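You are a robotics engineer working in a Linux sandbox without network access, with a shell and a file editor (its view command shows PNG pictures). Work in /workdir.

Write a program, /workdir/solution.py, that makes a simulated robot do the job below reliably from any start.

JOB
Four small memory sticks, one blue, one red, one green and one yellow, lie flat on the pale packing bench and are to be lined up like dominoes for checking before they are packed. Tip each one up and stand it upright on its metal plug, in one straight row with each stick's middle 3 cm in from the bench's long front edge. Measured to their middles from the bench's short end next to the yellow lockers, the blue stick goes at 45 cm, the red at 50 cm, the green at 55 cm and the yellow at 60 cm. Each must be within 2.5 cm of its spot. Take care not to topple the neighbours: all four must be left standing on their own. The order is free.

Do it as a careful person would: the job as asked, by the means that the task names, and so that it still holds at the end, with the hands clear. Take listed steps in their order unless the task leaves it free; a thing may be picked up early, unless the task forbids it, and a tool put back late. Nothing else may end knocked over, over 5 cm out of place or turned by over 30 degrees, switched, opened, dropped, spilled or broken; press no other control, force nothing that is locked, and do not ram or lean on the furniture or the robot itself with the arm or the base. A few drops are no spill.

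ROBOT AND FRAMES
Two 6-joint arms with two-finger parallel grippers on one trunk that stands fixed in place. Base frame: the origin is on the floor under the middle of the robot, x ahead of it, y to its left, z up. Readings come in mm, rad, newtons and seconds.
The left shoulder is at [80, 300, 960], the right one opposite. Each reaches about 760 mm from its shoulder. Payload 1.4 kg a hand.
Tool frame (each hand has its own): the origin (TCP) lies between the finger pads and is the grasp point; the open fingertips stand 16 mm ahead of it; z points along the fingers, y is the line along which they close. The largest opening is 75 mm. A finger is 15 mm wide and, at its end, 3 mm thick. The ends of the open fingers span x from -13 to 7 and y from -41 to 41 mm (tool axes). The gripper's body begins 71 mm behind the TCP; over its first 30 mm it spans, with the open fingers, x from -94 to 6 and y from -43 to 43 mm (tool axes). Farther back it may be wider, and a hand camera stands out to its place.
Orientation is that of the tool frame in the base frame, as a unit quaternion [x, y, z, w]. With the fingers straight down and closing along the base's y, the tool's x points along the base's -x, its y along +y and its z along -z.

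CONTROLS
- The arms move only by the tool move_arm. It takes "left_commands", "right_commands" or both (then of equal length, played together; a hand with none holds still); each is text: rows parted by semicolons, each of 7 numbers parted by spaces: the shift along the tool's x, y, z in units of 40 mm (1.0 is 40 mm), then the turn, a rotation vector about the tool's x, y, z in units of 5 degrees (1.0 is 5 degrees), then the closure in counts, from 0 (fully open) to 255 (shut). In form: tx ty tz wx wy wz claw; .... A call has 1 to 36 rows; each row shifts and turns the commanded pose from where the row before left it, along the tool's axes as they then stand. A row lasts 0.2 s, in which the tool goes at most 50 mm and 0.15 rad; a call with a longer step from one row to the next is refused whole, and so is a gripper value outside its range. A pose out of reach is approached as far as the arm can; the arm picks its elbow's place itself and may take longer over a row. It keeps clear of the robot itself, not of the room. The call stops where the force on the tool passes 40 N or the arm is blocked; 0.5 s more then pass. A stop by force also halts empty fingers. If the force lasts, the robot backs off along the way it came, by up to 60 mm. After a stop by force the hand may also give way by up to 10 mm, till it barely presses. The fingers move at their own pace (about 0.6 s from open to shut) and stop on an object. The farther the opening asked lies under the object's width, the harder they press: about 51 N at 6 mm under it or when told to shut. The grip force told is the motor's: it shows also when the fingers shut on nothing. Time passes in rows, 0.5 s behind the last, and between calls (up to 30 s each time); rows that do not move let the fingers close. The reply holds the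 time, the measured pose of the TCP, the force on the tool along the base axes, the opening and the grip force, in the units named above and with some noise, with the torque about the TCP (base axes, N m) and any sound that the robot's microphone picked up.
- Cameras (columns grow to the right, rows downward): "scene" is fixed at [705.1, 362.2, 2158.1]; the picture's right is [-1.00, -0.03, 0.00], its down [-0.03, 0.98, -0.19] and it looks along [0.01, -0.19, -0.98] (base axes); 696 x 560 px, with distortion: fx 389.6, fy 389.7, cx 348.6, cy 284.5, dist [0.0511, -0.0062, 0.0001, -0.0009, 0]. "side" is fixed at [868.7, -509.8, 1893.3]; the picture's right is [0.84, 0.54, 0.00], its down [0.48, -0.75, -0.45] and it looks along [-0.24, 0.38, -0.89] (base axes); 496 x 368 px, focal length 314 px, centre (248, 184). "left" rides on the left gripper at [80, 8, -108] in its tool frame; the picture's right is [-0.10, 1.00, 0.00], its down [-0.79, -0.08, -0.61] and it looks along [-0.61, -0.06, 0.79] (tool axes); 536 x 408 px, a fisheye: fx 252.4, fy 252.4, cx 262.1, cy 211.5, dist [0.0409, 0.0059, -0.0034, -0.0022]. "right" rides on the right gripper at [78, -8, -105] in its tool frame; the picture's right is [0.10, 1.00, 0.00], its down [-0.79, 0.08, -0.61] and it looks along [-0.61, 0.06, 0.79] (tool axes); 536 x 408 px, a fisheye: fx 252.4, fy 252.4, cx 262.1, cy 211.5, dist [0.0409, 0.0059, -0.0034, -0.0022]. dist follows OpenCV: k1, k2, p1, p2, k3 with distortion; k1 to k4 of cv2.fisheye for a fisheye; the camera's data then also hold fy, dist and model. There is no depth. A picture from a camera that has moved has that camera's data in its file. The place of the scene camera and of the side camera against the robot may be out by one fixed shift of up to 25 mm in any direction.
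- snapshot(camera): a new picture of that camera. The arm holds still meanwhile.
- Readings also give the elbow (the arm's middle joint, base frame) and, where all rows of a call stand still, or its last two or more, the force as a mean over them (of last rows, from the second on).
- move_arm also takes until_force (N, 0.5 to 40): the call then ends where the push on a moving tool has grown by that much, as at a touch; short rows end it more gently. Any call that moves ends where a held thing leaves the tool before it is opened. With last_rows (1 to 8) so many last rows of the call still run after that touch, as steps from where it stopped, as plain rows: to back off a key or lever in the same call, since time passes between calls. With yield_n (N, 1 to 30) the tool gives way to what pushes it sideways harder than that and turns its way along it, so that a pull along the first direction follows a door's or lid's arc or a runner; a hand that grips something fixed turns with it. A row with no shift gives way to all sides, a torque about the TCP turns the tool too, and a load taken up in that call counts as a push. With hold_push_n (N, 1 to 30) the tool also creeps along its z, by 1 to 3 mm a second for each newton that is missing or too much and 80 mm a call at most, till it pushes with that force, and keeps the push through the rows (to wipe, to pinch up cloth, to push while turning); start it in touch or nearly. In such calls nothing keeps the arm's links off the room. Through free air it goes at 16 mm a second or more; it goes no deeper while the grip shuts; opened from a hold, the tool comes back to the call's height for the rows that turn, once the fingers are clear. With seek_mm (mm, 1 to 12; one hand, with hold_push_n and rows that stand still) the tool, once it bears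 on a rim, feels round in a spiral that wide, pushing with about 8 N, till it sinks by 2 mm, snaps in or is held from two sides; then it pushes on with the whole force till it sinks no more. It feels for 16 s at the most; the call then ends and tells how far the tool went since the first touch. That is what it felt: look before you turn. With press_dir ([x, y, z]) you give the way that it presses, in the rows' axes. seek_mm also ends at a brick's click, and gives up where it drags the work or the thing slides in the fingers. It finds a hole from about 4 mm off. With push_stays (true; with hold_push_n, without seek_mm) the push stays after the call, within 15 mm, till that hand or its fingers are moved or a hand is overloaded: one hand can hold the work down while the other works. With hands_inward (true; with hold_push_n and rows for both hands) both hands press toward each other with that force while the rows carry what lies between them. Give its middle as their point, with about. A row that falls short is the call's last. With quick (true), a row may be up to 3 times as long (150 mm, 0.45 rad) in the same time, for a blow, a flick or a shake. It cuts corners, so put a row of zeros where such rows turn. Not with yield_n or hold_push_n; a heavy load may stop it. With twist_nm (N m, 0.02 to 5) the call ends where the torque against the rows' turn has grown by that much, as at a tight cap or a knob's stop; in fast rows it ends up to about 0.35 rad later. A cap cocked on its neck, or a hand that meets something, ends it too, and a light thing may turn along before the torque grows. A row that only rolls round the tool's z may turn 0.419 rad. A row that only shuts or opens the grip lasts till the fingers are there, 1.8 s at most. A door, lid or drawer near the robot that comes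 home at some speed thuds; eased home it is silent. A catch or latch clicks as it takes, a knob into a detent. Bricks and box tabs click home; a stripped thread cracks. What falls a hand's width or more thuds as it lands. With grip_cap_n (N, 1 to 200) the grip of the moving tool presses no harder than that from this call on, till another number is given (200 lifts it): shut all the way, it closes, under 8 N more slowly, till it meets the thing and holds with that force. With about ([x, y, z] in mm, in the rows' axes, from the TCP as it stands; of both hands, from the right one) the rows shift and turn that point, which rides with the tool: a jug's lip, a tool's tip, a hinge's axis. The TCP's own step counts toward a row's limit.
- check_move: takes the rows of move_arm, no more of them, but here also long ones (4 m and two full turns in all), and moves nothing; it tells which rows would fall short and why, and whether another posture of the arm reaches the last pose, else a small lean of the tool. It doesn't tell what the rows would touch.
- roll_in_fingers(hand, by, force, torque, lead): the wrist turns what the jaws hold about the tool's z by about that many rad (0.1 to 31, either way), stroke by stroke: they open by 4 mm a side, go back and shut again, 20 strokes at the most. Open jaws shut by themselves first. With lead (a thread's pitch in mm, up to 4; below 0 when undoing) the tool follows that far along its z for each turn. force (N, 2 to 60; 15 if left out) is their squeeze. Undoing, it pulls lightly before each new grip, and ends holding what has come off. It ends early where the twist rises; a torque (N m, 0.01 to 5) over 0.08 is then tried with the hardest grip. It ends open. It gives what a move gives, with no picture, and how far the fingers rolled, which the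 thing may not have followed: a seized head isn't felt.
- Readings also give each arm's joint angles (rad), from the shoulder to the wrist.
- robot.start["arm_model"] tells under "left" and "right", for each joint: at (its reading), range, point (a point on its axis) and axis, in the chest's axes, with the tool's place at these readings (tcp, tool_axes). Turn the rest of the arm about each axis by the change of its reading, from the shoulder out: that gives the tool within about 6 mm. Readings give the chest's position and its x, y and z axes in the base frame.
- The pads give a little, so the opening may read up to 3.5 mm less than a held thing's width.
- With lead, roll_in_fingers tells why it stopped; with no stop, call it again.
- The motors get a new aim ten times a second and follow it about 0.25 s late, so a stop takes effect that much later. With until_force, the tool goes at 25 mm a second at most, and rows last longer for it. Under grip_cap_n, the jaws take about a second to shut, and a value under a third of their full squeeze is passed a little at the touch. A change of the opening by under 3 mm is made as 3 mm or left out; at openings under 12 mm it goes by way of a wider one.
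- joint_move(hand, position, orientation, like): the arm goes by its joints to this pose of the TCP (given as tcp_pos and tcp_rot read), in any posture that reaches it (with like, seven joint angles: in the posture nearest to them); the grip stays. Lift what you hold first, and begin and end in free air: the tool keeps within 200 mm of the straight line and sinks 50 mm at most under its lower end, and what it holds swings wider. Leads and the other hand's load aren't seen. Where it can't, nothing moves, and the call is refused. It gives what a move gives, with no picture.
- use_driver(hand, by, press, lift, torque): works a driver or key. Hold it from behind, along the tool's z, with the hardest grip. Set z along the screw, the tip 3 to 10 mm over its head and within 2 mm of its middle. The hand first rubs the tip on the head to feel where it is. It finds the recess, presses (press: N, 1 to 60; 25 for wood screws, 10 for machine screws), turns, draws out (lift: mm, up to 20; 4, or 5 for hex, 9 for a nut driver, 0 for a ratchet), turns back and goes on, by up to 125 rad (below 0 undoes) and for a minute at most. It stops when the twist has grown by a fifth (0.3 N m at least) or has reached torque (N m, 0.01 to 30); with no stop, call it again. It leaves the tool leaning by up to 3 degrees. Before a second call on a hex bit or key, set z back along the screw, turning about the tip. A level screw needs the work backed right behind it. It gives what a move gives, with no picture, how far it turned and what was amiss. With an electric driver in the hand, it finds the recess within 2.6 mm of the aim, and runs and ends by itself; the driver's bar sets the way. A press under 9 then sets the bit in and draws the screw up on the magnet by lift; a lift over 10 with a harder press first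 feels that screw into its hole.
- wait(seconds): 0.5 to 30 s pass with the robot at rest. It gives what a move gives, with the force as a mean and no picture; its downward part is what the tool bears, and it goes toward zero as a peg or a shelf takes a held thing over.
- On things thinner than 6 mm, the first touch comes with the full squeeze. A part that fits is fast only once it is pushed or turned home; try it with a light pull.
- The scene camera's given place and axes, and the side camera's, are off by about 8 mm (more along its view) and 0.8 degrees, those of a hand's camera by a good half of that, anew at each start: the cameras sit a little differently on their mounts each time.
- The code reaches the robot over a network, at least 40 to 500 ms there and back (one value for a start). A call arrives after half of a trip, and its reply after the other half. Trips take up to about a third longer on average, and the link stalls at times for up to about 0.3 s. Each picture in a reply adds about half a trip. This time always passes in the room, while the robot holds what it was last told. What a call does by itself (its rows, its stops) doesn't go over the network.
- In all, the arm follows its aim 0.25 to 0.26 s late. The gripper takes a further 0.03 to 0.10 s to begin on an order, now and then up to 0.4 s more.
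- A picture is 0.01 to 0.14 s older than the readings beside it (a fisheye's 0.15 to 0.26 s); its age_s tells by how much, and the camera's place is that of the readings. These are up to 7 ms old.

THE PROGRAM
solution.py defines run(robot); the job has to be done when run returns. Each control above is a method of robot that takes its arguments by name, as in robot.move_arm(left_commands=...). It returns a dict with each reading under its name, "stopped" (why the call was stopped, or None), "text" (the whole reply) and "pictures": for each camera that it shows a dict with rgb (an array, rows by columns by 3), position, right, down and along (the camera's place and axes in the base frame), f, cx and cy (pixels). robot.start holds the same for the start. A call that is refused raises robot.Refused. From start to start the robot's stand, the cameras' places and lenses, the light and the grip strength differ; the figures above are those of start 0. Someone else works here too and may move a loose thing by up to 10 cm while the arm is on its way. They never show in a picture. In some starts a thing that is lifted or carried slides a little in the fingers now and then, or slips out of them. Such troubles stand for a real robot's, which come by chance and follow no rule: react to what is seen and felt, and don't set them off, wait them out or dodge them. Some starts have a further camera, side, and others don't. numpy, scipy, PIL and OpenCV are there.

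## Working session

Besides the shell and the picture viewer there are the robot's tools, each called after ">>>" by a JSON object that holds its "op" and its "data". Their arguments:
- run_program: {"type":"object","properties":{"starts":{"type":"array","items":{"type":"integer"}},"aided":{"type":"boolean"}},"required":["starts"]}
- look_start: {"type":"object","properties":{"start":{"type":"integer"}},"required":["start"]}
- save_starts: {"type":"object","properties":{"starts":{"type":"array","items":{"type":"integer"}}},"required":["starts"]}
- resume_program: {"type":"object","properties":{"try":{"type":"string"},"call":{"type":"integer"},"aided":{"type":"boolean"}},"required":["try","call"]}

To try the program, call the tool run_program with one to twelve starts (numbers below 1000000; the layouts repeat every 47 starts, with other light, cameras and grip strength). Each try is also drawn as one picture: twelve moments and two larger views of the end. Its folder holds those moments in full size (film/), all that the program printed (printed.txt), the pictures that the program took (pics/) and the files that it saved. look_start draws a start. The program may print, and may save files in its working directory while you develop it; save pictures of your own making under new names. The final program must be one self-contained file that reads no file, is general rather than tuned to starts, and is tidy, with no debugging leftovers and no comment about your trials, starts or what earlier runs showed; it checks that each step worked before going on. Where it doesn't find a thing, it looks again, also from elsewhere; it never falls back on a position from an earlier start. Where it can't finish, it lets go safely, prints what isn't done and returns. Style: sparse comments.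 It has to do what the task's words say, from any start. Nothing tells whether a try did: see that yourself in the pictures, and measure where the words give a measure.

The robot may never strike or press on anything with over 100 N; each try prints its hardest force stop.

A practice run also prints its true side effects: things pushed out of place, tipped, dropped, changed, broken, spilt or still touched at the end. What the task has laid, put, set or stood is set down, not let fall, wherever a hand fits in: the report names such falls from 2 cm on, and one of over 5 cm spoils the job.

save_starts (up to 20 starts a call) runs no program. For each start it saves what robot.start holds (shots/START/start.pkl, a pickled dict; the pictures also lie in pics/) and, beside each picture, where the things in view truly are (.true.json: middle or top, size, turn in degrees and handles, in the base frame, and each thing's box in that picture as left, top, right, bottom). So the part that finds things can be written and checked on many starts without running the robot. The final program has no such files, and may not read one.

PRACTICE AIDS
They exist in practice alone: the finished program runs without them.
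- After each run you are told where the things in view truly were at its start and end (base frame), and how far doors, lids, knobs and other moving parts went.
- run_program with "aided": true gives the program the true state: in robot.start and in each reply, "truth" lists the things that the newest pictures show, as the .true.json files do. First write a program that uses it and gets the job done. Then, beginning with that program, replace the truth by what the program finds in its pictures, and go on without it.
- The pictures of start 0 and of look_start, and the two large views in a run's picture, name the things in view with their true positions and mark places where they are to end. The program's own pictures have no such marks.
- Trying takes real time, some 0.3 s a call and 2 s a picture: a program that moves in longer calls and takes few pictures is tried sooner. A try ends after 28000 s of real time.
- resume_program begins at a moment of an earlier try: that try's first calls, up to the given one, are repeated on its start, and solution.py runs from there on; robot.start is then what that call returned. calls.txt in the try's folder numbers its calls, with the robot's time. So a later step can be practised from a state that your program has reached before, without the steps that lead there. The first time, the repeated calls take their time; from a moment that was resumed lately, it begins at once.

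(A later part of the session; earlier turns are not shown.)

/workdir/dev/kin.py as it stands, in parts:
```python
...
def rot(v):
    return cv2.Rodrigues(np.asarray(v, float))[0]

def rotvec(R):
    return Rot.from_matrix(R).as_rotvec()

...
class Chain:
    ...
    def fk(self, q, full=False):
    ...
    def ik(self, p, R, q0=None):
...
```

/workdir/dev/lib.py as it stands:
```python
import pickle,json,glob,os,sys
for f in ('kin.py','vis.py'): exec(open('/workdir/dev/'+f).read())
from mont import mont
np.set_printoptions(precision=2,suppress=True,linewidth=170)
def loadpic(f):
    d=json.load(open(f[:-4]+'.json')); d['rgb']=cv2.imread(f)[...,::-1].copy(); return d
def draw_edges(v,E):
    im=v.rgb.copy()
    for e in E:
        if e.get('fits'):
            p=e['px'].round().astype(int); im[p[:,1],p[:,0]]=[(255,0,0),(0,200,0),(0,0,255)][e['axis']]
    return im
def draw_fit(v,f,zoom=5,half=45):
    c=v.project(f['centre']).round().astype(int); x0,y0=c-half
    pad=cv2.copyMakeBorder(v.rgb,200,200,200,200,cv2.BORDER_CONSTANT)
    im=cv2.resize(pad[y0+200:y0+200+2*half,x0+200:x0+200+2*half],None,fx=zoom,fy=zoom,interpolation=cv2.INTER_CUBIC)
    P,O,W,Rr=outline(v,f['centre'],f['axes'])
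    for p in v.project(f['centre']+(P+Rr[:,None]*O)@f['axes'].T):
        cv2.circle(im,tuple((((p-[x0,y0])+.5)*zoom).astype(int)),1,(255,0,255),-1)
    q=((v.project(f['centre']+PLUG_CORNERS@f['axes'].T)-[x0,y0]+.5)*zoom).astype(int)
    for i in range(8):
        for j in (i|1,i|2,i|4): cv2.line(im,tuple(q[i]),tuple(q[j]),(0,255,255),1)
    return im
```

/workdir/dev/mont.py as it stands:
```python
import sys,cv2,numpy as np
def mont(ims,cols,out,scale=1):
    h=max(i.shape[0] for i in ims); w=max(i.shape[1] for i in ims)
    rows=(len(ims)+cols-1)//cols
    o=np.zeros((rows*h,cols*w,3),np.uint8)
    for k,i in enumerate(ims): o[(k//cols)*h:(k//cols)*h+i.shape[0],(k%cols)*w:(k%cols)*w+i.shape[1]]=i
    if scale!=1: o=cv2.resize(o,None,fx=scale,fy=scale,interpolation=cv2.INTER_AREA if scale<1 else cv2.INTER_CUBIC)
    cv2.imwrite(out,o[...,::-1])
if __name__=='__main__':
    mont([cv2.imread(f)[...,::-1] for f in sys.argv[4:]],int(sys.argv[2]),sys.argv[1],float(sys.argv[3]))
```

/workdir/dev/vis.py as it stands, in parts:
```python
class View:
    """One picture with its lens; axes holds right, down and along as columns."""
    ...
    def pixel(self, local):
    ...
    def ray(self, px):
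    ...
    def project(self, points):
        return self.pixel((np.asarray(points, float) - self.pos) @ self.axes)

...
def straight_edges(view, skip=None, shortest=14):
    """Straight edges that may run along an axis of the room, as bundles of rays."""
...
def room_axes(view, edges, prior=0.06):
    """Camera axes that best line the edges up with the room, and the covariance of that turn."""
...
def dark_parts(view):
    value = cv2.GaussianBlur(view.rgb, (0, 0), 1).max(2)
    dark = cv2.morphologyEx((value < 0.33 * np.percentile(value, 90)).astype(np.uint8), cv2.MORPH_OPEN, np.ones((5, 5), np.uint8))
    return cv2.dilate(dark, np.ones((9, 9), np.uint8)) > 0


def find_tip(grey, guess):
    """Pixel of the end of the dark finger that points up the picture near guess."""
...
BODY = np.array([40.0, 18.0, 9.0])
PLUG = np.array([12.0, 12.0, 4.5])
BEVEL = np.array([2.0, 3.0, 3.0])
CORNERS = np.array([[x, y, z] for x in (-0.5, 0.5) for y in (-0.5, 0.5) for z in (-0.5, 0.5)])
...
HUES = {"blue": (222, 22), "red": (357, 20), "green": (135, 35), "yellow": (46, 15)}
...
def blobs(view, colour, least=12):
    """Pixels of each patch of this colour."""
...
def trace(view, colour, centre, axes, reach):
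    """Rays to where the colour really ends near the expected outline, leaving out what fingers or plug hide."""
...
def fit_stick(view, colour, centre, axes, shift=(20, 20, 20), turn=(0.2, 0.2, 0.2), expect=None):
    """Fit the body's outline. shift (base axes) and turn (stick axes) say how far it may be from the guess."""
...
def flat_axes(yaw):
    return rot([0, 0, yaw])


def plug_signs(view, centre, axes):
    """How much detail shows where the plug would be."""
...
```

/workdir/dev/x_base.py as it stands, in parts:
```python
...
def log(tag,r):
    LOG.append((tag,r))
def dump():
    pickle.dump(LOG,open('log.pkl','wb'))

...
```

```bash
cd /workdir/dev; cat > est.py <<'E'


class Calibration:
    """Running estimate of each arm's joint offsets and camera mount, and of the bench's corner by the lockers."""

    FIRST = {"right": 0, "left": 12}

    def __init__(self):
        self.spread = np.r_[np.tile([0.035] * 6 + [3.5] * 3 + [0.008] * 3, 2), [3000.0] * 3]
        self.x = np.zeros(27)
        self.slopes, self.values = np.zeros((0, 27)), np.zeros(0)

    @property
    def corner(self):
        return self.x[24:]

    def add(self, slopes, misses, sigma):
        slopes = np.atleast_2d(slopes)
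        self.values = np.r_[self.values, (misses + slopes @ self.x) / sigma]
        self.slopes = np.vstack([self.slopes, slopes / np.reshape(sigma, (-1, 1))])
        for soft in (20, 8, 4, 2, 2, 2):
            weighted = self.slopes.T / (1 + ((self.values - self.slopes @ self.x) / soft)**2)
            self.x = np.linalg.solve(weighted @ self.slopes + np.diag(self.spread**-2), weighted @ self.values)

    def slopes_at(self, state, point):
        """How a point that rides with the hand's camera shifts, and how that camera turns, with each unknown."""
        k = self.FIRST[state.name]
        shift, turn = np.zeros((2, 3, 27))
        shift[:, k:k + 6] = np.cross(state.joint_axes, point - state.joint_points).T
        turn[:, k:k + 6] = state.joint_axes.T
        shift[:, k + 6:k + 9] = turn[:, k + 9:k + 12] = state.R
        return shift, turn

    def tool(self, state):
        """True pose of the tool for a reading."""
        offsets = self.x[self.FIRST[state.name]:][:6]
        return (state.p + offsets @ np.cross(state.joint_axes, state.p - state.joint_points),
                rot(offsets @ state.joint_axes) @ state.R)

    def place(self, view):
        """Put a hand camera's view where it truly was."""
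        mount = self.x[self.FIRST[view.state.name] + 6:][:6]
        p, R = self.tool(view.state)
        view.pos = p + R @ (view.mount[0] + mount[:3])
        view.axes = R @ rot(mount[3:]) @ view.mount[1]

    def use_room(self, view):
        self.place(view)
        view.edges = straight_edges(view, dark_parts(view))
        if len(view.edges) >= 6:
            axes, cov = room_axes(view, view.edges)
            variance, ways = np.linalg.eigh(cov)
            self.add(ways.T @ self.slopes_at(view.state, view.pos)[1], ways.T @ rotvec(axes @ view.axes.T), np.sqrt(variance + 0.003**2))
            self.place(view)

    def use_fingertips(self, view):
        grey = view.rgb.astype(np.float32).mean(2)
        k = self.FIRST[view.state.name] + 6
        tips = FINGERTIP + np.outer([-1, 1], [0, view.state.width / 2 + FINGERTIP_OUT, 0])

        def pixels(mount):
            return view.pixel((tips - view.mount[0] - mount[:3]) @ rot(mount[3:]) @ view.mount[1]).ravel()

        seen = [find_tip(grey, guess) for guess in pixels(self.x[k:k + 6]).reshape(2, 2)]
        if any(s is None for s in seen):
            return False
        for sigma in (3.0, 0.4):
            mount, slopes = self.x[k:k + 6], np.zeros((4, 27))
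            slopes[:, k:k + 6] = np.column_stack([(pixels(mount + h) - pixels(mount)) / 1e-4 for h in np.eye(6) * 1e-4])
            self.add(slopes, np.ravel(seen) - pixels(mount), np.full(4, sigma))
        self.place(view)
        return True

    def use_point(self, view, normal, point, above, sigma):
        """A point seen in the view lies this far from the bench's corner along the normal."""
        slope = normal @ self.slopes_at(view.state, view.pos)[0]
        slope[24:] = -normal
        self.add(slope, above - normal @ (point - self.corner), sigma)
        self.place(view)

    def use_rim(self, view, across, low, high):
        """Find the bench top's front (across=0) or end (across=1): the innermost long edge between low and high."""
        found = []
        for edge in view.edges:
            way = view.axes @ edge["rays"].mean(0)
            if edge["axis"] == 1 - across and edge.get("fits") and way[2] < -0.1:
                point = view.pos + way * (self.corner[2] - view.pos[2]) / way[2]
                if low < point[across] < high and np.linalg.norm(point - view.pos) < 600:
                    way[1 - across] = 0
                    found.append((np.arctan2(way[across], -way[2]), edge["count"]))
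        for angle, _ in sorted(found, reverse=True):
            same = np.array([f for f in found if abs(f[0] - angle) < 0.012])
            if same[:, 1].sum() >= 40:
                angle = np.average(same[:, 0], weights=same[:, 1])
                normal = np.cos(angle) * np.eye(3)[across] + np.sin(angle) * UP
                self.use_point(view, normal, view.pos, 0, 1.2 + 0.004 * (view.pos[2] - self.corner[2]) / np.cos(angle))
                return True
        return False
E
cat >> vis.py <<'E'


FINGERTIP = np.array([5.8, 0, 16])
FINGERTIP_OUT = 2.0
UP = np.array([0.0, 0.0, 1.0])
COMPASS = np.array([[np.cos(a), np.sin(a)] for a in np.arange(24) * np.pi / 12])
SHAPE = np.vstack([CORNERS * (BODY - 1.3 * BEVEL * (1 - np.eye(3)[k])) for k in range(3)])


def match_blob(view, blob, choices):
    """Of these orientations, the one and the place at which the body best covers the blob, and how badly."""
    extent = (blob @ COMPASS.T).max(0) + 0.3
    way = view.axes @ view.ray(blob.mean(0))
    results = []
    for axes in choices:
        centre = view.pos + way * view.focal[0] * 20 / np.sqrt(len(blob))
        for _ in range(2):
            middle = view.project(centre)
            model = ((view.project(centre + SHAPE @ axes.T) - middle) @ COMPASS.T).max(0)
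            terms = np.column_stack([COMPASS, model])
            x = np.linalg.lstsq(terms, extent, rcond=None)[0]
            centre = view.pos + view.axes @ view.ray(x[:2]) * np.linalg.norm(centre - view.pos) / max(x[2], 0.2)
        results.append((np.std(terms @ x - extent) / np.sqrt(len(blob)), centre, axes))
    return min(results, key=lambda r: r[0])


def lying_sticks(view, colour, height=None):
    """Sticks of this colour that lie flat, on a top of this height if it is known."""
    found = []
    for blob in blobs(view, colour, 60):
        if len(blob) > 6000:
            continue
        badness, centre, axes = match_blob(view, blob, [flat_axes(a) for a in np.arange(18) * np.pi / 18])
        if badness > 0.08 or centre[2] > view.pos[2] - 20:
            continue
        if height is not None and abs(centre[2] - height - BODY[2] / 2) > 6 + 0.2 * (view.pos[2] - height):
            continue
        signs = [plug_signs(view, centre, a) for a in (axes, axes @ flat_axes(np.pi))]
        if np.nan_to_num(signs[1], nan=0.02) > np.nan_to_num(signs[0], nan=0.02):
            axes = axes @ flat_axes(np.pi)
        fit = fit_stick(view, colour, centre, axes, shift=(40, 40, 40), turn=(0.003, 0.003, 0.3))
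        if fit and fit["share"] > 0.7:
            found.append(dict(fit, badness=badness, signs=signs))
    return found
E
sed -i "s/('kin.py','vis.py')/('kin.py','vis.py','est.py')/" lib.py
cat > t7.py <<'E'
from lib import *
from types import SimpleNamespace as NS
def mkview(r,h,ch):
    v=View(r['pictures'][h]); q=np.array(r[h+'_joint angles'])[J]; _,_,pts,axs=ch.fk(q,True)
    R=Rot.from_quat(r[h+'_tcp_rot']).as_matrix(); p=np.array(r[h+'_tcp_pos'])
    v.state=NS(name=h,p=p,R=R,joint_axes=axs,joint_points=pts,width=r[h+'_gripper_width'])
    v.mount=(R.T@(v.pos-p),R.T@v.axes); return v
for st in map(int,sys.argv[1:]):
    L=pickle.load(open(f'../runs/005_start{st}/log.pkl','rb')); s=L[0][1]
    T={t['name']:t for t in s['truth']}; b=T['packing bench top']['top']; C0=np.array([b[0]-300,b[1]-600,910.])
    ch={h:Chain(s,h) for h in('left','right')}; cal=Calibration(); first=True; tips=set()
    for t,r in L:
        if t not in ch: continue
        v=mkview(r,t,ch[t]); t0=time.time()
        if np.linalg.norm(v.mount[0]-[80,8 if t=='left' else -8,-108])>2: print('moving'); continue
        cal.use_room(v)
        if t not in tips: print('tips',cal.use_fingertips(v),cal.x[cal.FIRST[t]+6:][:6]); tips.add(t)
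        S={c:lying_sticks(v,c,None if first else cal.corner[2]) for c in HUES}
        o=[]
        for k,c in enumerate(HUES):
            for f in S[c]:
                f['rel']=f['centre']-v.pos
                tr=np.array([54+5.64,99+50*k+2.05,4.5])
                if not first: o.append(f"{c[0]}{(f['centre']-cal.corner-tr).round(1)} {np.degrees(np.arctan2(f['axes'][1,0],f['axes'][0,0]))%360:.0f} sz{np.sqrt(f['cov'][2,2]):.1f}")
        al=[f for c in HUES for f in S[c]]
        for f in al: cal.use_point(v,UP,v.pos+f['rel'],4.5,1.0+2*np.sqrt(f['cov'][2,2]))
        if first:
            m=np.min([v.pos+f['rel'] for f in al],0); e=[cal.use_rim(v,k,m[k]-250,m[k]-20) for k in(0,1)]; first=False
        else: e=[cal.use_rim(v,k,cal.corner[k]-30,cal.corner[k]+30) for k in(0,1)]
        print(t[0],np.array(e)*1,cal.corner-C0,' '.join(o),'%.1fs'%(time.time()-t0))
    print(np.degrees(cal.x[:6]),np.degrees(cal.x[12:18]),cal.x[6:9],cal.x[18:21]); print('res',np.percentile(np.abs(cal.values-cal.slopes@cal.x),[50,80,95,100]))
E
python t7.py 2 6
```

```text
tips True [-0.87  0.66 -1.14  0.   -0.   -0.  ]
r [1 1] [-1.83  7.66  1.66]  0.3s
r [1 1] [-2.65  3.57  3.06] b[ 2.8 -1.4 -2.3] 200 sz1.3 r[ 4.1 -1.7 -3.7] 200 sz1.3 g[ 0.9 -1.9 -0.5] 200 sz1.3 y[-1.1 -3.4  1.1] 200 sz1.4 0.3s
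r [1 1] [-1.89  2.39  2.36] b[ 1.7 -3.4  0.4] 200 sz0.6 r[ 3.1 -2.5 -1. ] 200 sz0.8 g[-0.5 -6.8  2.2] 200 sz1.0 y[ -1.8 -10.2   3.3] 199 sz1.3 0.3s
r [1 1] [-0.96  2.48  1.72] b[ 0.6 -0.1  0.6] 200 sz0.6 r[ 1.4 -0.9  0.1] 200 sz0.5 g[ 1.4 -1.2  0.5] 200 sz0.5 y[-0.4 -2.3  2.1] 200 sz0.6 0.3s
r [1 1] [ 0.43 -0.58  0.74] b[ 1.9 -2.4 -0.1] 200 sz0.4 r[ 2.5 -2.7 -0.3] 200 sz0.4 g[ 1.5 -3.2  0.5] 200 sz0.5 y[ 2.6 -2.9  0.1] 200 sz0.7 0.3s
r [1 1] [ 0.49 -1.35 -0.43] b[ 3.8 -4.4 -1.6] 200 sz2.1 r[ 4.  -3.9 -1.5] 200 sz1.6 g[ 2.5 -2.4 -0.3] 200 sz1.3 y[ 0.4 -1.7  1.1] 200 sz1.1 0.3s
r [1 1] [ 2.21 -2.19 -1.38] b[ 1.3 -2.8 -1.7] 200 sz0.6 r[ 2.8 -1.7 -3.2] 200 sz0.9 g[-0.1 -4.5 -0.9] 200 sz1.1 y[ 0.2 -4.9 -1.2] 200 sz1.5 0.3s
r [1 1] [ 1.47 -0.77 -0.8 ] b[ 2.7 -0.7 -0.4] 200 sz1.3 r[ 2.3 -0.5  0. ] 200 sz1.2 g[ 1.8 -0.5  0.4] 200 sz1.2 y[-1.1 -1.4  2.1] 200 sz1.2 0.3s
r [1 1] [ 1.2  -0.77 -0.57] b[ 1.4 -0.9  0.2] 200 sz1.0 r[ 2.3 -1.1 -0.7] 200 sz1.1 g[-1.2 -2.5  2.3] 200 sz1.2 y[ 0.3 -2.2  0.6] 200 sz1.6 0.3s
r [1 1] [ 0.99 -1.13 -0.43] b[ 1.9 -1.6 -0.7] 200 sz1.7 r[ 2.3 -1.7 -0.9] 200 sz1.6 g[ 0.9 -1.6  0.2] 200 sz1.6 y[-0.5 -2.3  1.1] 200 sz1.7 0.3s
r [1 0] [ 0.66 -1.16  0.31]  0.1s
r [1 1] [ 0.67 -1.18  0.32] b[ 1.2 -2.7  0. ] 200 sz0.5 r[ 2.3 -3.  -0.8] 200 sz0.5 g[54.9 18.9 -0.5] 201 sz1.0 y[ 2.3 -2.9 -0.5] 200 sz0.9 0.3s
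r [1 0] [ 0.19 -0.59  0.88] g[71.8 29.7 -0.1] 202 sz0.6 0.2s
tips True [-2.83  5.9  -0.94 -0.   -0.   -0.  ]
l [1 0] [ 0.39 -0.64  1.59] b[ 5.6 -2.5  0.4] 200 sz3.9 r[ 5.3 -0.1  1.4] 200 sz3.6 g[71.3 30.7  3. ] 200 sz3.4 y[0.7 6.2 5.7] 200 sz2.9 0.3s
l [1 1] [ 0.46 -0.64  1.39] b[ 5.  -4.5 -2.3] 198 sz2.9 r[ 2.9  1.9 -0.2] 198 sz2.7 g[70.8 30.2  0. ] 201 sz2.5 y[1.8 3.4 0.8] 200 sz2.2 0.3s
r [1 0] [-0.11 -0.36  2.28] g[71.5 29.3 -0.5] 202 sz0.6 0.2s
l [1 1] [-0.01 -0.36  2.03] b[ 2.7 -0.4  0.2] 198 sz2.3 r[ 6.3 -6.3 -2.5] 199 sz2.3 g[68.5 31.9  1.7] 201 sz1.7 y[-0.9  5.6  3. ] 200 sz1.4 0.3s
r [1 0] [ 0.01 -0.45  2.25] g[71.2 29.  -0.2] 202 sz0.5 0.2s
l [1 1] [ 0.25 -0.49  1.75] b[ 3.8 -2.3 -0.3] 199 sz1.9 r[ 3.4 -0.2 -0. ] 198 sz2.0 g[69.6 31.4  1.4] 201 sz1.4 y[0.  5.4 2.8] 200 sz1.1 0.3s
r [1 0] [ 0.16 -0.5   2.04] g[71.6 29.  -0.5] 202 sz0.5 0.2s
l [1 1] [-0.69 -0.33  1.78] b[-0.  -1.6 -3.9] 199 sz2.5 r[ 0.4 -3.1 -4.3] 200 sz2.1 g[66.1 28.4 -2.2] 201 sz2.1 y[-2.8  1.9 -0.1] 200 sz1.7 0.2s
l [1 1] [-0.78 -0.16  1.27] b[ 6.  -2.9 -5. ] 201 sz4.6 r[ 4.8  0.9 -3.1] 201 sz3.1 g[77.4 24.5 -6.9] 201 sz3.6 0.2s
l [1 0] [-0.83 -0.14  1.4 ] r[ 5.1 -4.5 -4.5] 202 sz5.7 g[73.1 26.  -3.9] 201 sz5.6 y[ 2.5  2.8 -0.4] 201 sz4.8 0.2s
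l [1 1] [-0.83 -0.04  1.3 ] r[ 56.9 630.6   4.2] 55 sz2.0 g[77.5 21.6 -2.8] 202 sz1.9 y[ 2.  -0.8 -0.7] 200 sz1.3 0.2s
l [1 0] [-0.85 -0.05  1.28] r[ 76.9 648.4  -1.7] 37 sz1.5 r[ -2.6 670.4  21.5] 59 sz0.9 g[78.6 18.5 -6.3] 17 sz2.5 0.2s
l [1 0] [-0.6  -0.17  0.91] r[  4.4 -17.3  -9.3] 195 sz3.9 g[ 81.9   4.6 -12.2] 201 sz3.9 y[  6.4 -13.9  -8.5] 199 sz3.1 0.2s
l [1 0] [-0.66 -0.15  0.97] r[ 35.5 703.6  17.1] 66 sz3.6 0.1s
l [1 0] [-0.4  -0.22  0.82] b[ 17.2 -34.1 -11.4] 199 sz5.6 r[ 11.9 -20.4  -8.4] 195 sz5.0 g[75.1 21.7 -3.6] 200 sz4.1 y[ 2.6 -1.8 -1.6] 199 sz3.1 0.3s
l [1 0] [-0.77 -0.11  1.23] r[ 29.1 699.8  18.8] 77 sz3.9 g[69.6 33.1  0.1] 202 sz2.4 0.2s
l [1 0] [-0.58 -0.19  1.11] r[ 71.3 647.1  -0.5] 51 sz2.2 g[76.  21.1 -4.1] 201 sz2.6 y[ 0.7  0.5 -1.4] 200 sz1.8 0.2s
[-0.16 -0.28  0.26 -0.15 -0.09 -1.71] [-0.15 -0.47  0.63 -0.57 -0.79  0.96] [-1.17  0.17 -1.33] [-1.66  5.58 -0.42]
res [0.33 0.8  1.38 7.78]
tips True [ 1.45  1.74 -0.48 -0.   -0.    0.  ]
r [1 1] [ 5.37  3.89 14.01]  0.3s
r [1 1] [ 8.26  1.11 12.39] b[ 5.6 -4.6 -2.1] 200 sz1.3 r[ 6.6 -4.7 -2.9] 200 sz1.3 g[ 3.4 -5.   0.2] 200 sz1.3 y[ 1.3 -6.6  2. ] 200 sz1.4 0.3s
r [1 1] [12.49 -3.48  8.58] b[ 4.9 -5.  -0.6] 200 sz0.6 r[ 5.8 -4.6 -1.6] 200 sz0.8 g[ 3.1 -7.5  0.5] 200 sz1.0 y[  2.  -10.1   1.3] 199 sz1.3 0.3s
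r [1 1] [15.87 -0.4   5.68] b[1.3 0.2 2.5] 199 sz0.7 r[ 3.5 -1.8  0.9] 200 sz0.5 g[ 3.4 -2.1  1.2] 200 sz0.5 y[ 1.9 -3.   2.4] 200 sz0.6 0.3s
r [1 1] [20.08 -1.94  2.04] b[ 3.7 -2.6 -1.8] 200 sz0.4 r[ 4.6 -2.8 -2.2] 200 sz0.4 g[ 3.  -3.3 -1.2] 200 sz0.5 y[ 4.5 -2.6 -2.1] 200 sz0.7 0.3s
r [1 1] [20.58 -2.9   0.76] b[ 2.9 -1.5 -0.1] 200 sz2.2 r[ 3.2 -1.6 -0.2] 200 sz1.6 g[ 1.9 -0.4  0.8] 200 sz1.3 y[ 1.2 -0.2  1.4] 200 sz1.2 0.3s
r [1 1] [20.52 -3.82  0.84] b[ 1.8 -3.6 -0.5] 200 sz0.7 r[ 3.1 -2.9 -1.6] 200 sz0.9 g[ 0.3 -5.5  0.5] 200 sz1.1 y[-0.3 -6.9  0.8] 200 sz1.5 0.3s
r [1 1] [19.59 -2.3   1.58] b[ 2.1 -0.4 -0.2] 200 sz1.4 r[ 2.7 -0.4 -0.4] 200 sz1.2 g[ 2.  -0.3  0.3] 200 sz1.2 y[-0.4 -1.   1.8] 200 sz1.2 0.3s
r [1 1] [18.87 -2.28  2.3 ] r[ 1.7 -1.8  0.1] 200 sz1.1 g[-1.3 -2.8  2.5] 200 sz1.2 y[ 0.5 -2.5  0.8] 200 sz1.6 0.2s
r [1 1] [18.91 -3.15  2.17] b[-0.1 -1.2  0.7] 200 sz1.8 r[ 2.  -1.8 -0.4] 200 sz1.7 g[-0.  -1.9  0.9] 200 sz1.7 y[-0.7 -2.5  1.3] 200 sz1.7 0.3s
r [1 0] [19.54 -2.33  0.38]  0.1s
r [1 1] [19.45 -2.36  0.4 ] b[ 0.3 -2.6 -0. ] 200 sz0.5 r[ 1.4 -2.9 -0.7] 200 sz0.5 g[-0.1 -3.4  0.5] 200 sz0.6 y[ 1.3 -2.9 -0.4] 200 sz0.8 0.3s
r [1 0] [19.11 -2.68  1.32]  0.1s
tips True [-1.9  -2.88  2.05  0.   -0.   -0.  ]
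l [1 0] [17.74 -2.57 -2.13] b[-17.1  -5.4  -8.6] 200 sz4.0 r[-17.1  -3.7  -8.2] 200 sz3.4 g[-17.3  -1.6  -7.6] 200 sz3.3 y[-18.3   0.1  -6.8] 199 sz3.4 0.3s
l [1 1] [17.34 -2.48 -2.17] b[-0.7 -4.  -2. ] 198 sz3.0 r[-0.3 -2.9 -2.3] 199 sz2.7 g[-1.5  1.5 -0.7] 200 sz2.5 y[-4.9  6.6  1.9] 200 sz2.1 0.3s
r [1 0] [17.08 -2.46 -1.48]  0.1s
l [1 1] [16.87 -2.3  -1.29] b[ 0.4  3.4 -0.3] 198 sz2.3 r[ 3.2 -0.6 -2.6] 199 sz2.2 g[-1.4  8.7  1.4] 200 sz1.8 y[-2.1  9.2  1.6] 200 sz1.6 0.3s
r [1 0] [16.59 -2.28 -0.73]  0.1s
l [1 1] [16.28 -2.   -0.45] b[ 0.4  6.8 -0.9] 199 sz1.9 r[ 0.6  7.6 -1. ] 199 sz1.4 g[-0.5 10.6  0.3] 200 sz1.5 y[-2.4 12.3  1.3] 200 sz1.0 0.3s
r [1 0] [16.09 -1.89 -0.09]  0.1s
l [1 1] [14.68 -1.67 -2.68] b[-5.   1.6 -4.5] 202 sz2.9 r[-5.8  4.6 -3.5] 202 sz2.2 g[-6.8  6.3 -2.6] 201 sz1.9 y[-5.7  5.  -3.8] 200 sz2.1 0.3s
l [1 1] [14.01 -1.9  -4.67] b[  6.5 -14.5  -7.6] 201 sz4.9 r[ 2.9 -4.  -4. ] 200 sz3.5 g[ 2.7 -1.3 -3.3] 201 sz3.5 y[-2.2  6.   0.7] 201 sz2.9 0.3s
l [1 0] [13.83 -2.02 -4.58] r[ 11.  -20.   -6.8] 199 sz5.9 g[  8.6 -10.3  -3.5] 201 sz4.9 y[ 7.1 -5.  -1.7] 201 sz4.1 0.2s
l [1 0] [12.99 -2.15 -3.75] r[ 66.5 647.9   4.3] 54 sz2.5 r[ 14.8 674.3  19.4] 58 sz2.0 g[ 12.  -17.8  -1.5] 198 sz1.9 y[ 2.7 -6.5  1.4] 202 sz1.3 0.2s
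l [1 0] [11.88 -2.04 -2.95]  0.1s
l [1 0] [11.77 -2.03 -2.97] r[ 23.1 -62.2 -13.5] 22 sz6.6 g[ 19.3 -36.3  -8.6] 198 sz5.2 y[ 5.9 -9.3 -1.6] 201 sz3.8 0.2s
l [1 0] [11.77 -2.1  -2.85]  0.1s
l [1 0] [11.76 -2.09 -2.82] b[ 40.5 -86.  -17.2] 195 sz5.7 r[ 21.8 -45.   -7.8] 193 sz5.5 g[ 12.3 -25.8  -3. ] 197 sz4.3 y[  4.9 -14.4   0.4] 198 sz3.1 0.3s
l [1 0] [11.54 -2.05 -2.78]  0.1s
l [1 0] [10.98 -1.88 -2.71] r[ 67.9 643.4   5.3] 48 sz2.1 r[  7.9 669.7  22.8] 62 sz2.1 y[ 3.9 -9.8  1.5] 200 sz1.9 0.2s
[ 0.33 -1.55  2.24 -5.15  1.25 -2.28] [-0.06  2.86 -3.3   1.71  0.02  1.61] [ 1.23  2.47 -0.84] [-2.19 -2.85  2.39]
res [0.48 0.93 1.63 5.17]
```

```bash
cd /workdir/dev; cat > t8.py <<'E'
import lib
from lib import *
from scipy.sparse import lil_matrix
A=flat_axes(np.radians(200)); V=[]
for st in (1,2,6):
    L=pickle.load(open(f'../runs/005_start{st}/log.pkl','rb')); s=L[0][1]
    T={t['name']:t for t in s['truth']}; b=T['packing bench top']['top']; C0=np.array([b[0]-300,b[1]-600,910.])
    for i,(t,r) in enumerate(L):
        if t not in('left','right'): continue
        v=View(r['pictures'][t]); v.edges=straight_edges(v,dark_parts(v)); v.axes,C=room_axes(v,v.edges); v.pos=v.pos-C0; v.st=st; v.h=t
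        v.fits={}
        for k,c in enumerate(HUES):
            tr=np.array([54+5.64,99+50*k+2.05,4.5])
            F=[f for f in lying_sticks(v,c,0) if np.linalg.norm(f['centre']-tr)<35 and f['axes'][:,0]@A[:,0]>.98 and np.linalg.norm(f['centre']-v.pos)<290]
            if F: v.fits[k]=F[0]
        if len(v.fits)>=3 and not(st!=6 and i>11 and False):
            v.pos=v.pos-np.median([f['centre']-[59.64,101.05+50*k,4.5] for k,f in v.fits.items()],0); V.append(v)
print(len(V),[sum(v.h=='left' for v in V)])
obs=[]
for iv,v in enumerate(V):
    for k,c in enumerate(HUES):
        if k not in v.fits: continue
        tr=np.array([54+5.64,99+50*k+2.05,4.5])
        r=fit_stick(v,c,tr,A,turn=(.003,.003,.01))
        if r is None or np.linalg.norm(r['centre']-tr)>12: continue
        P,O,W,Rr,rays,_=trace(v,c,r['centre'],r['axes'],2)
        norm=np.where(Rr[:,None]>0,P/(BODY-2*BEVEL),P/[BODY[0],PLUG[1],PLUG[2]])
        obs.append((iv,k,norm,O,W,Rr>0,rays))
pickle.dump((obs,[(v.pos,v.st,v.h) for v in V]),open('obs.pkl','wb'))
E
python t8.py; cat > t9.py <<'E'
from lib import *
obs,V=pickle.load(open('obs.pkl','rb')); A=flat_axes(np.radians(200))
def res(x,split=False):
    d=x[:3]; bv=x[3:6]; out=[]
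    for iv,k,N,O,W,body,rays in obs:
        pos=V[iv][0]+x[16+3*iv:19+3*iv]; c=np.array([54,99+50*k,4.5])+(52-d[0])/2*np.array([np.cos(.349),np.sin(.349),0])
        P=np.where(body[:,None],N*(d-2*bv),N*[d[0],12,x[6]])
        kk=np.cross(W@A.T,rays); kk/=np.linalg.norm(kk,axis=1,keepdims=True)*np.sign((kk*(O@A.T)).sum(1))[:,None]
        bias=x[7+k]+x[11+[1,2,6].index(V[iv][1])*(V[iv][2]=='right')+3*(V[iv][2]=='left')]
        out.append((((pos-c-P@A.T)*kk).sum(1)-np.linalg.norm(bv*O,axis=1)*body)*252/np.linalg.norm(c-pos)+bias)
    return out if split else np.r_[np.concatenate(out),x[11:16].sum()*10,x[15]]
x0=np.r_[BODY,BEVEL,4.5,[.15]*4,np.zeros(5+3*len(V))]
s=least_squares(res,x0,loss='soft_l1',f_scale=.3); print(s.x[:16],np.median(np.abs(s.fun)),np.sqrt(np.diag(np.linalg.pinv(s.jac.T@s.jac)))[:16]*.3)
R=res(s.x,True)
for h in('right','left'):
  for k in range(4):
    o=[(r,ob[3]@A.T,ob[3],ob[5]) for r,ob in zip(R,obs) if ob[1]==k and V[ob[0]][2]==h]
    if not o: continue
    r,Ow,Ol,b=(np.concatenate(z) for z in zip(*o))
    print(h,k,*['%s %.2f(%.2f)'%(n,r[m].mean(),r[m].std()) for n,m in [('up',b&(Ow[:,2]>.5)),('down',b&(Ow[:,2]<-.5)),('side',b&(np.abs(Ow[:,2])<.5)&(np.abs(Ol[:,0])<.2)),('end',b&(np.abs(Ow[:,2])<.5)&(np.abs(Ol[:,0])>.2)),('plug',~b)] if m.any()])
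E
python t9.py
```

```text
28 [0]
[39.64 18.04  8.91  1.7   2.64  3.49  1.98  0.8   0.85  0.75  0.74 -0.6  -0.63 -0.64  1.87 -0.  ] 0.0832002203611581 [0.16 0.05 0.1  0.17 0.1  0.12 0.18 0.06 0.06 0.06 0.06 0.06 0.06 0.06 0.13 0.3 ]
right 0 up -0.02(0.10) down 0.07(0.22) side 0.02(0.11) end -0.18(0.13) plug -0.04(0.15)
right 1 up 0.05(0.09) down 0.02(0.12) side -0.01(0.15) end -0.00(0.17) plug -0.09(0.16)
right 2 up 0.01(0.10) down 0.01(0.18) side 0.01(0.12) end -0.03(0.07) plug -0.01(0.32)
right 3 up -0.09(0.13) down 0.09(0.24) side -0.03(0.19) end 0.00(0.15) plug 0.39(0.32)
```

```bash
cd /workdir/dev; cat > r5.py <<'E'
from lib import *
import itertools
s=pickle.load(open('../shots/0/start.pkl','rb'))
C={h:Chain(s,h) for h in ('left','right')}
def hand_points(opening):
    pts=[]
    for back in (0,10,22,36,52,68,87):
        for x in np.linspace(7,-1-back,2+back//18):
            pts+=[[x,s*(opening/2+3+.25*back),16-back,0] for s in(-1,1)]
    pts+=[[x,y,z,8] for x in np.linspace(-86,-2,6) for y in(-35,0,35) for z in(-79,-93)]
    pts+=[[-44,0,z,r] for z,r in((-115,38),(-140,40),(-166,50),(-200,50))]
    pts+=[[x,0,-108,r] for x,r in((20,12),(40,12),(60,12),(80,24))]
    return np.array(pts,float)
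def clear(p,R,opening,X,stand,skip=0):
    P=hand_points(opening)[skip:]; W=p+P[:,:3]@R.T
    b=np.hypot(np.maximum(X-W[:,0],0),np.maximum(W[:,2]-910,0))-P[:,3]
    d=[99]
    for c in stand:
        d.append((np.hypot(np.linalg.norm(W[:,:2]-c,axis=1),np.maximum(W[:,2]-910-45,0))-10-P[:,3]).min())
    return b.min(),min(d)
TIP=np.array([5.8,0,16])
def poses(c,A,e,roll,p=58,th=50):
    a=np.radians(A); u=-np.array([np.cos(a),np.sin(a),0]); n=np.array([0,0,1.]); w=np.cross(n,u)
    S=rot(w*np.radians(e))@np.column_stack([u,w,n]); S=rot(S[:,0]*np.radians(roll))@S
    u,w,n=S.T; p=np.radians(p); th=np.radians(th)
    zR=-np.cos(p)*u-np.sin(p)*n; RR=np.column_stack([np.cross(-w,zR),-w,zR]); pR=c+13*u-4*n-RR@TIP
    zL=np.cos(th)*u+np.sin(th)*w; RL=np.column_stack([np.cross(-n,zL),-n,zL]); pL=c+0*u+4*w-RL@TIP
    return pR,RR,pL,RL
def margin(h,p,R):
    q,e=C[h].ik(p,R); lim=C[h].lim.copy(); lim[2,0]=.3
    return np.minimum(q-lim[:,0],lim[:,1]-q).min() if e<1 else -e/100
for X,Y in((480,-400),(530,-350),(480,-350)):
    out=[]
    for dx,dy,A,e,roll in itertools.product((55,),(270,300,330),(40,50,60,70),(15,25,35),(-25,-15,-5)):
        pR,RR,pL,RL=poses(np.array([X+dx,Y+dy,948.]),A,e,roll)
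        m=[margin('right',pR,RR),margin('left',pL,RL),margin('left',pL-45*RL[:,2],RL)]
        cl=np.min([clear(pL-d*RL[:,2],RL,31,X,[[X+30,Y+500]]) for d in(0,20,45)],0)
        out.append((min(min(m)*100,cl[0]*1.5,cl[1]),dx,dy,A,e,roll,np.array(m),cl,clear(pR,RR,40,X,[])[0]))
    out.sort(key=lambda o:-o[0]); print(X,Y)
    for o in out[:10]: print('  %.0f'%o[0],*o[1:-1],'%.0f'%o[-1])
E
time python r5.py
```

```text
480 -400
  34 55 300 50 35 -25 [0.48 0.53 0.69] [22.62 74.24] -4
  34 55 300 60 35 -25 [0.36 0.78 0.93] [22.62 74.53] -21
  34 55 330 50 35 -25 [0.53 0.67 0.79] [22.62 55.78] -4
  34 55 330 60 35 -25 [0.39 0.89 1.02] [22.62 56.93] -21
  33 55 270 50 35 -15 [0.59 0.56 0.77] [22.15 72.15] 6
  33 55 270 60 35 -15 [0.45 0.81 1.01] [22.15 73.29] -16
  33 55 270 70 35 -15 [0.36 0.97 1.  ] [22.15 81.38] -18
  33 55 300 50 35 -15 [0.65 0.71 0.87] [22.15 57.17] 6
  33 55 300 60 35 -15 [0.5  0.93 1.07] [22.15 56.91] -16
  33 55 300 70 35 -15 [0.39 1.02 1.03] [22.15 64.25] -18
530 -350
  34 55 270 60 35 -25 [0.37 0.35 0.6 ] [22.62 91.28] -21
  34 55 300 60 35 -25 [0.41 0.53 0.71] [22.62 74.53] -21
  34 55 330 60 35 -25 [0.45 0.64 0.78] [22.62 56.93] -21
  33 55 270 60 35 -15 [0.52 0.59 0.81] [22.15 73.29] -16
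  33 55 270 70 35 -15 [0.4  0.82 1.02] [22.15 81.38] -18
  33 55 300 50 35 -15 [0.73 0.34 0.55] [22.15 57.17] 6
  33 55 300 60 35 -15 [0.56 0.71 0.89] [22.15 56.91] -16
  33 55 300 70 35 -15 [0.43 0.92 1.1 ] [22.15 64.25] -18
  33 55 330 50 35 -15 [0.78 0.47 0.62] [22.15 38.44] 6
  33 55 330 60 35 -15 [0.61 0.8  0.92] [22.15 44.02] -16
480 -350
  34 55 270 50 35 -25 [0.51 0.63 0.76] [22.62 90.39] -4
  34 55 270 60 35 -25 [0.38 0.86 0.99] [22.62 91.28] -21
  34 55 300 40 35 -25 [0.74 0.39 0.48] [22.62 73.24] 18
  34 55 300 50 35 -25 [0.57 0.75 0.85] [22.62 74.24] -4
  34 55 300 60 35 -25 [0.42 0.96 1.07] [22.62 74.53] -21
  34 55 330 40 35 -25 [0.8  0.51 0.56] [22.62 54.4 ] 18
  34 55 330 50 35 -25 [0.62 0.83 0.91] [22.62 55.78] -4
  34 55 330 60 35 -25 [0.46 1.04 1.06] [22.62 56.93] -21
  34 55 330 70 35 -25 [0.35 1.02 1.04] [22.62 55.09] -21
  33 55 270 40 35 -15 [0.88 0.43 0.56] [22.15 78.6 ] 21
real	0m2.647s
user	0m2.559s
sys	0m0.129s
```

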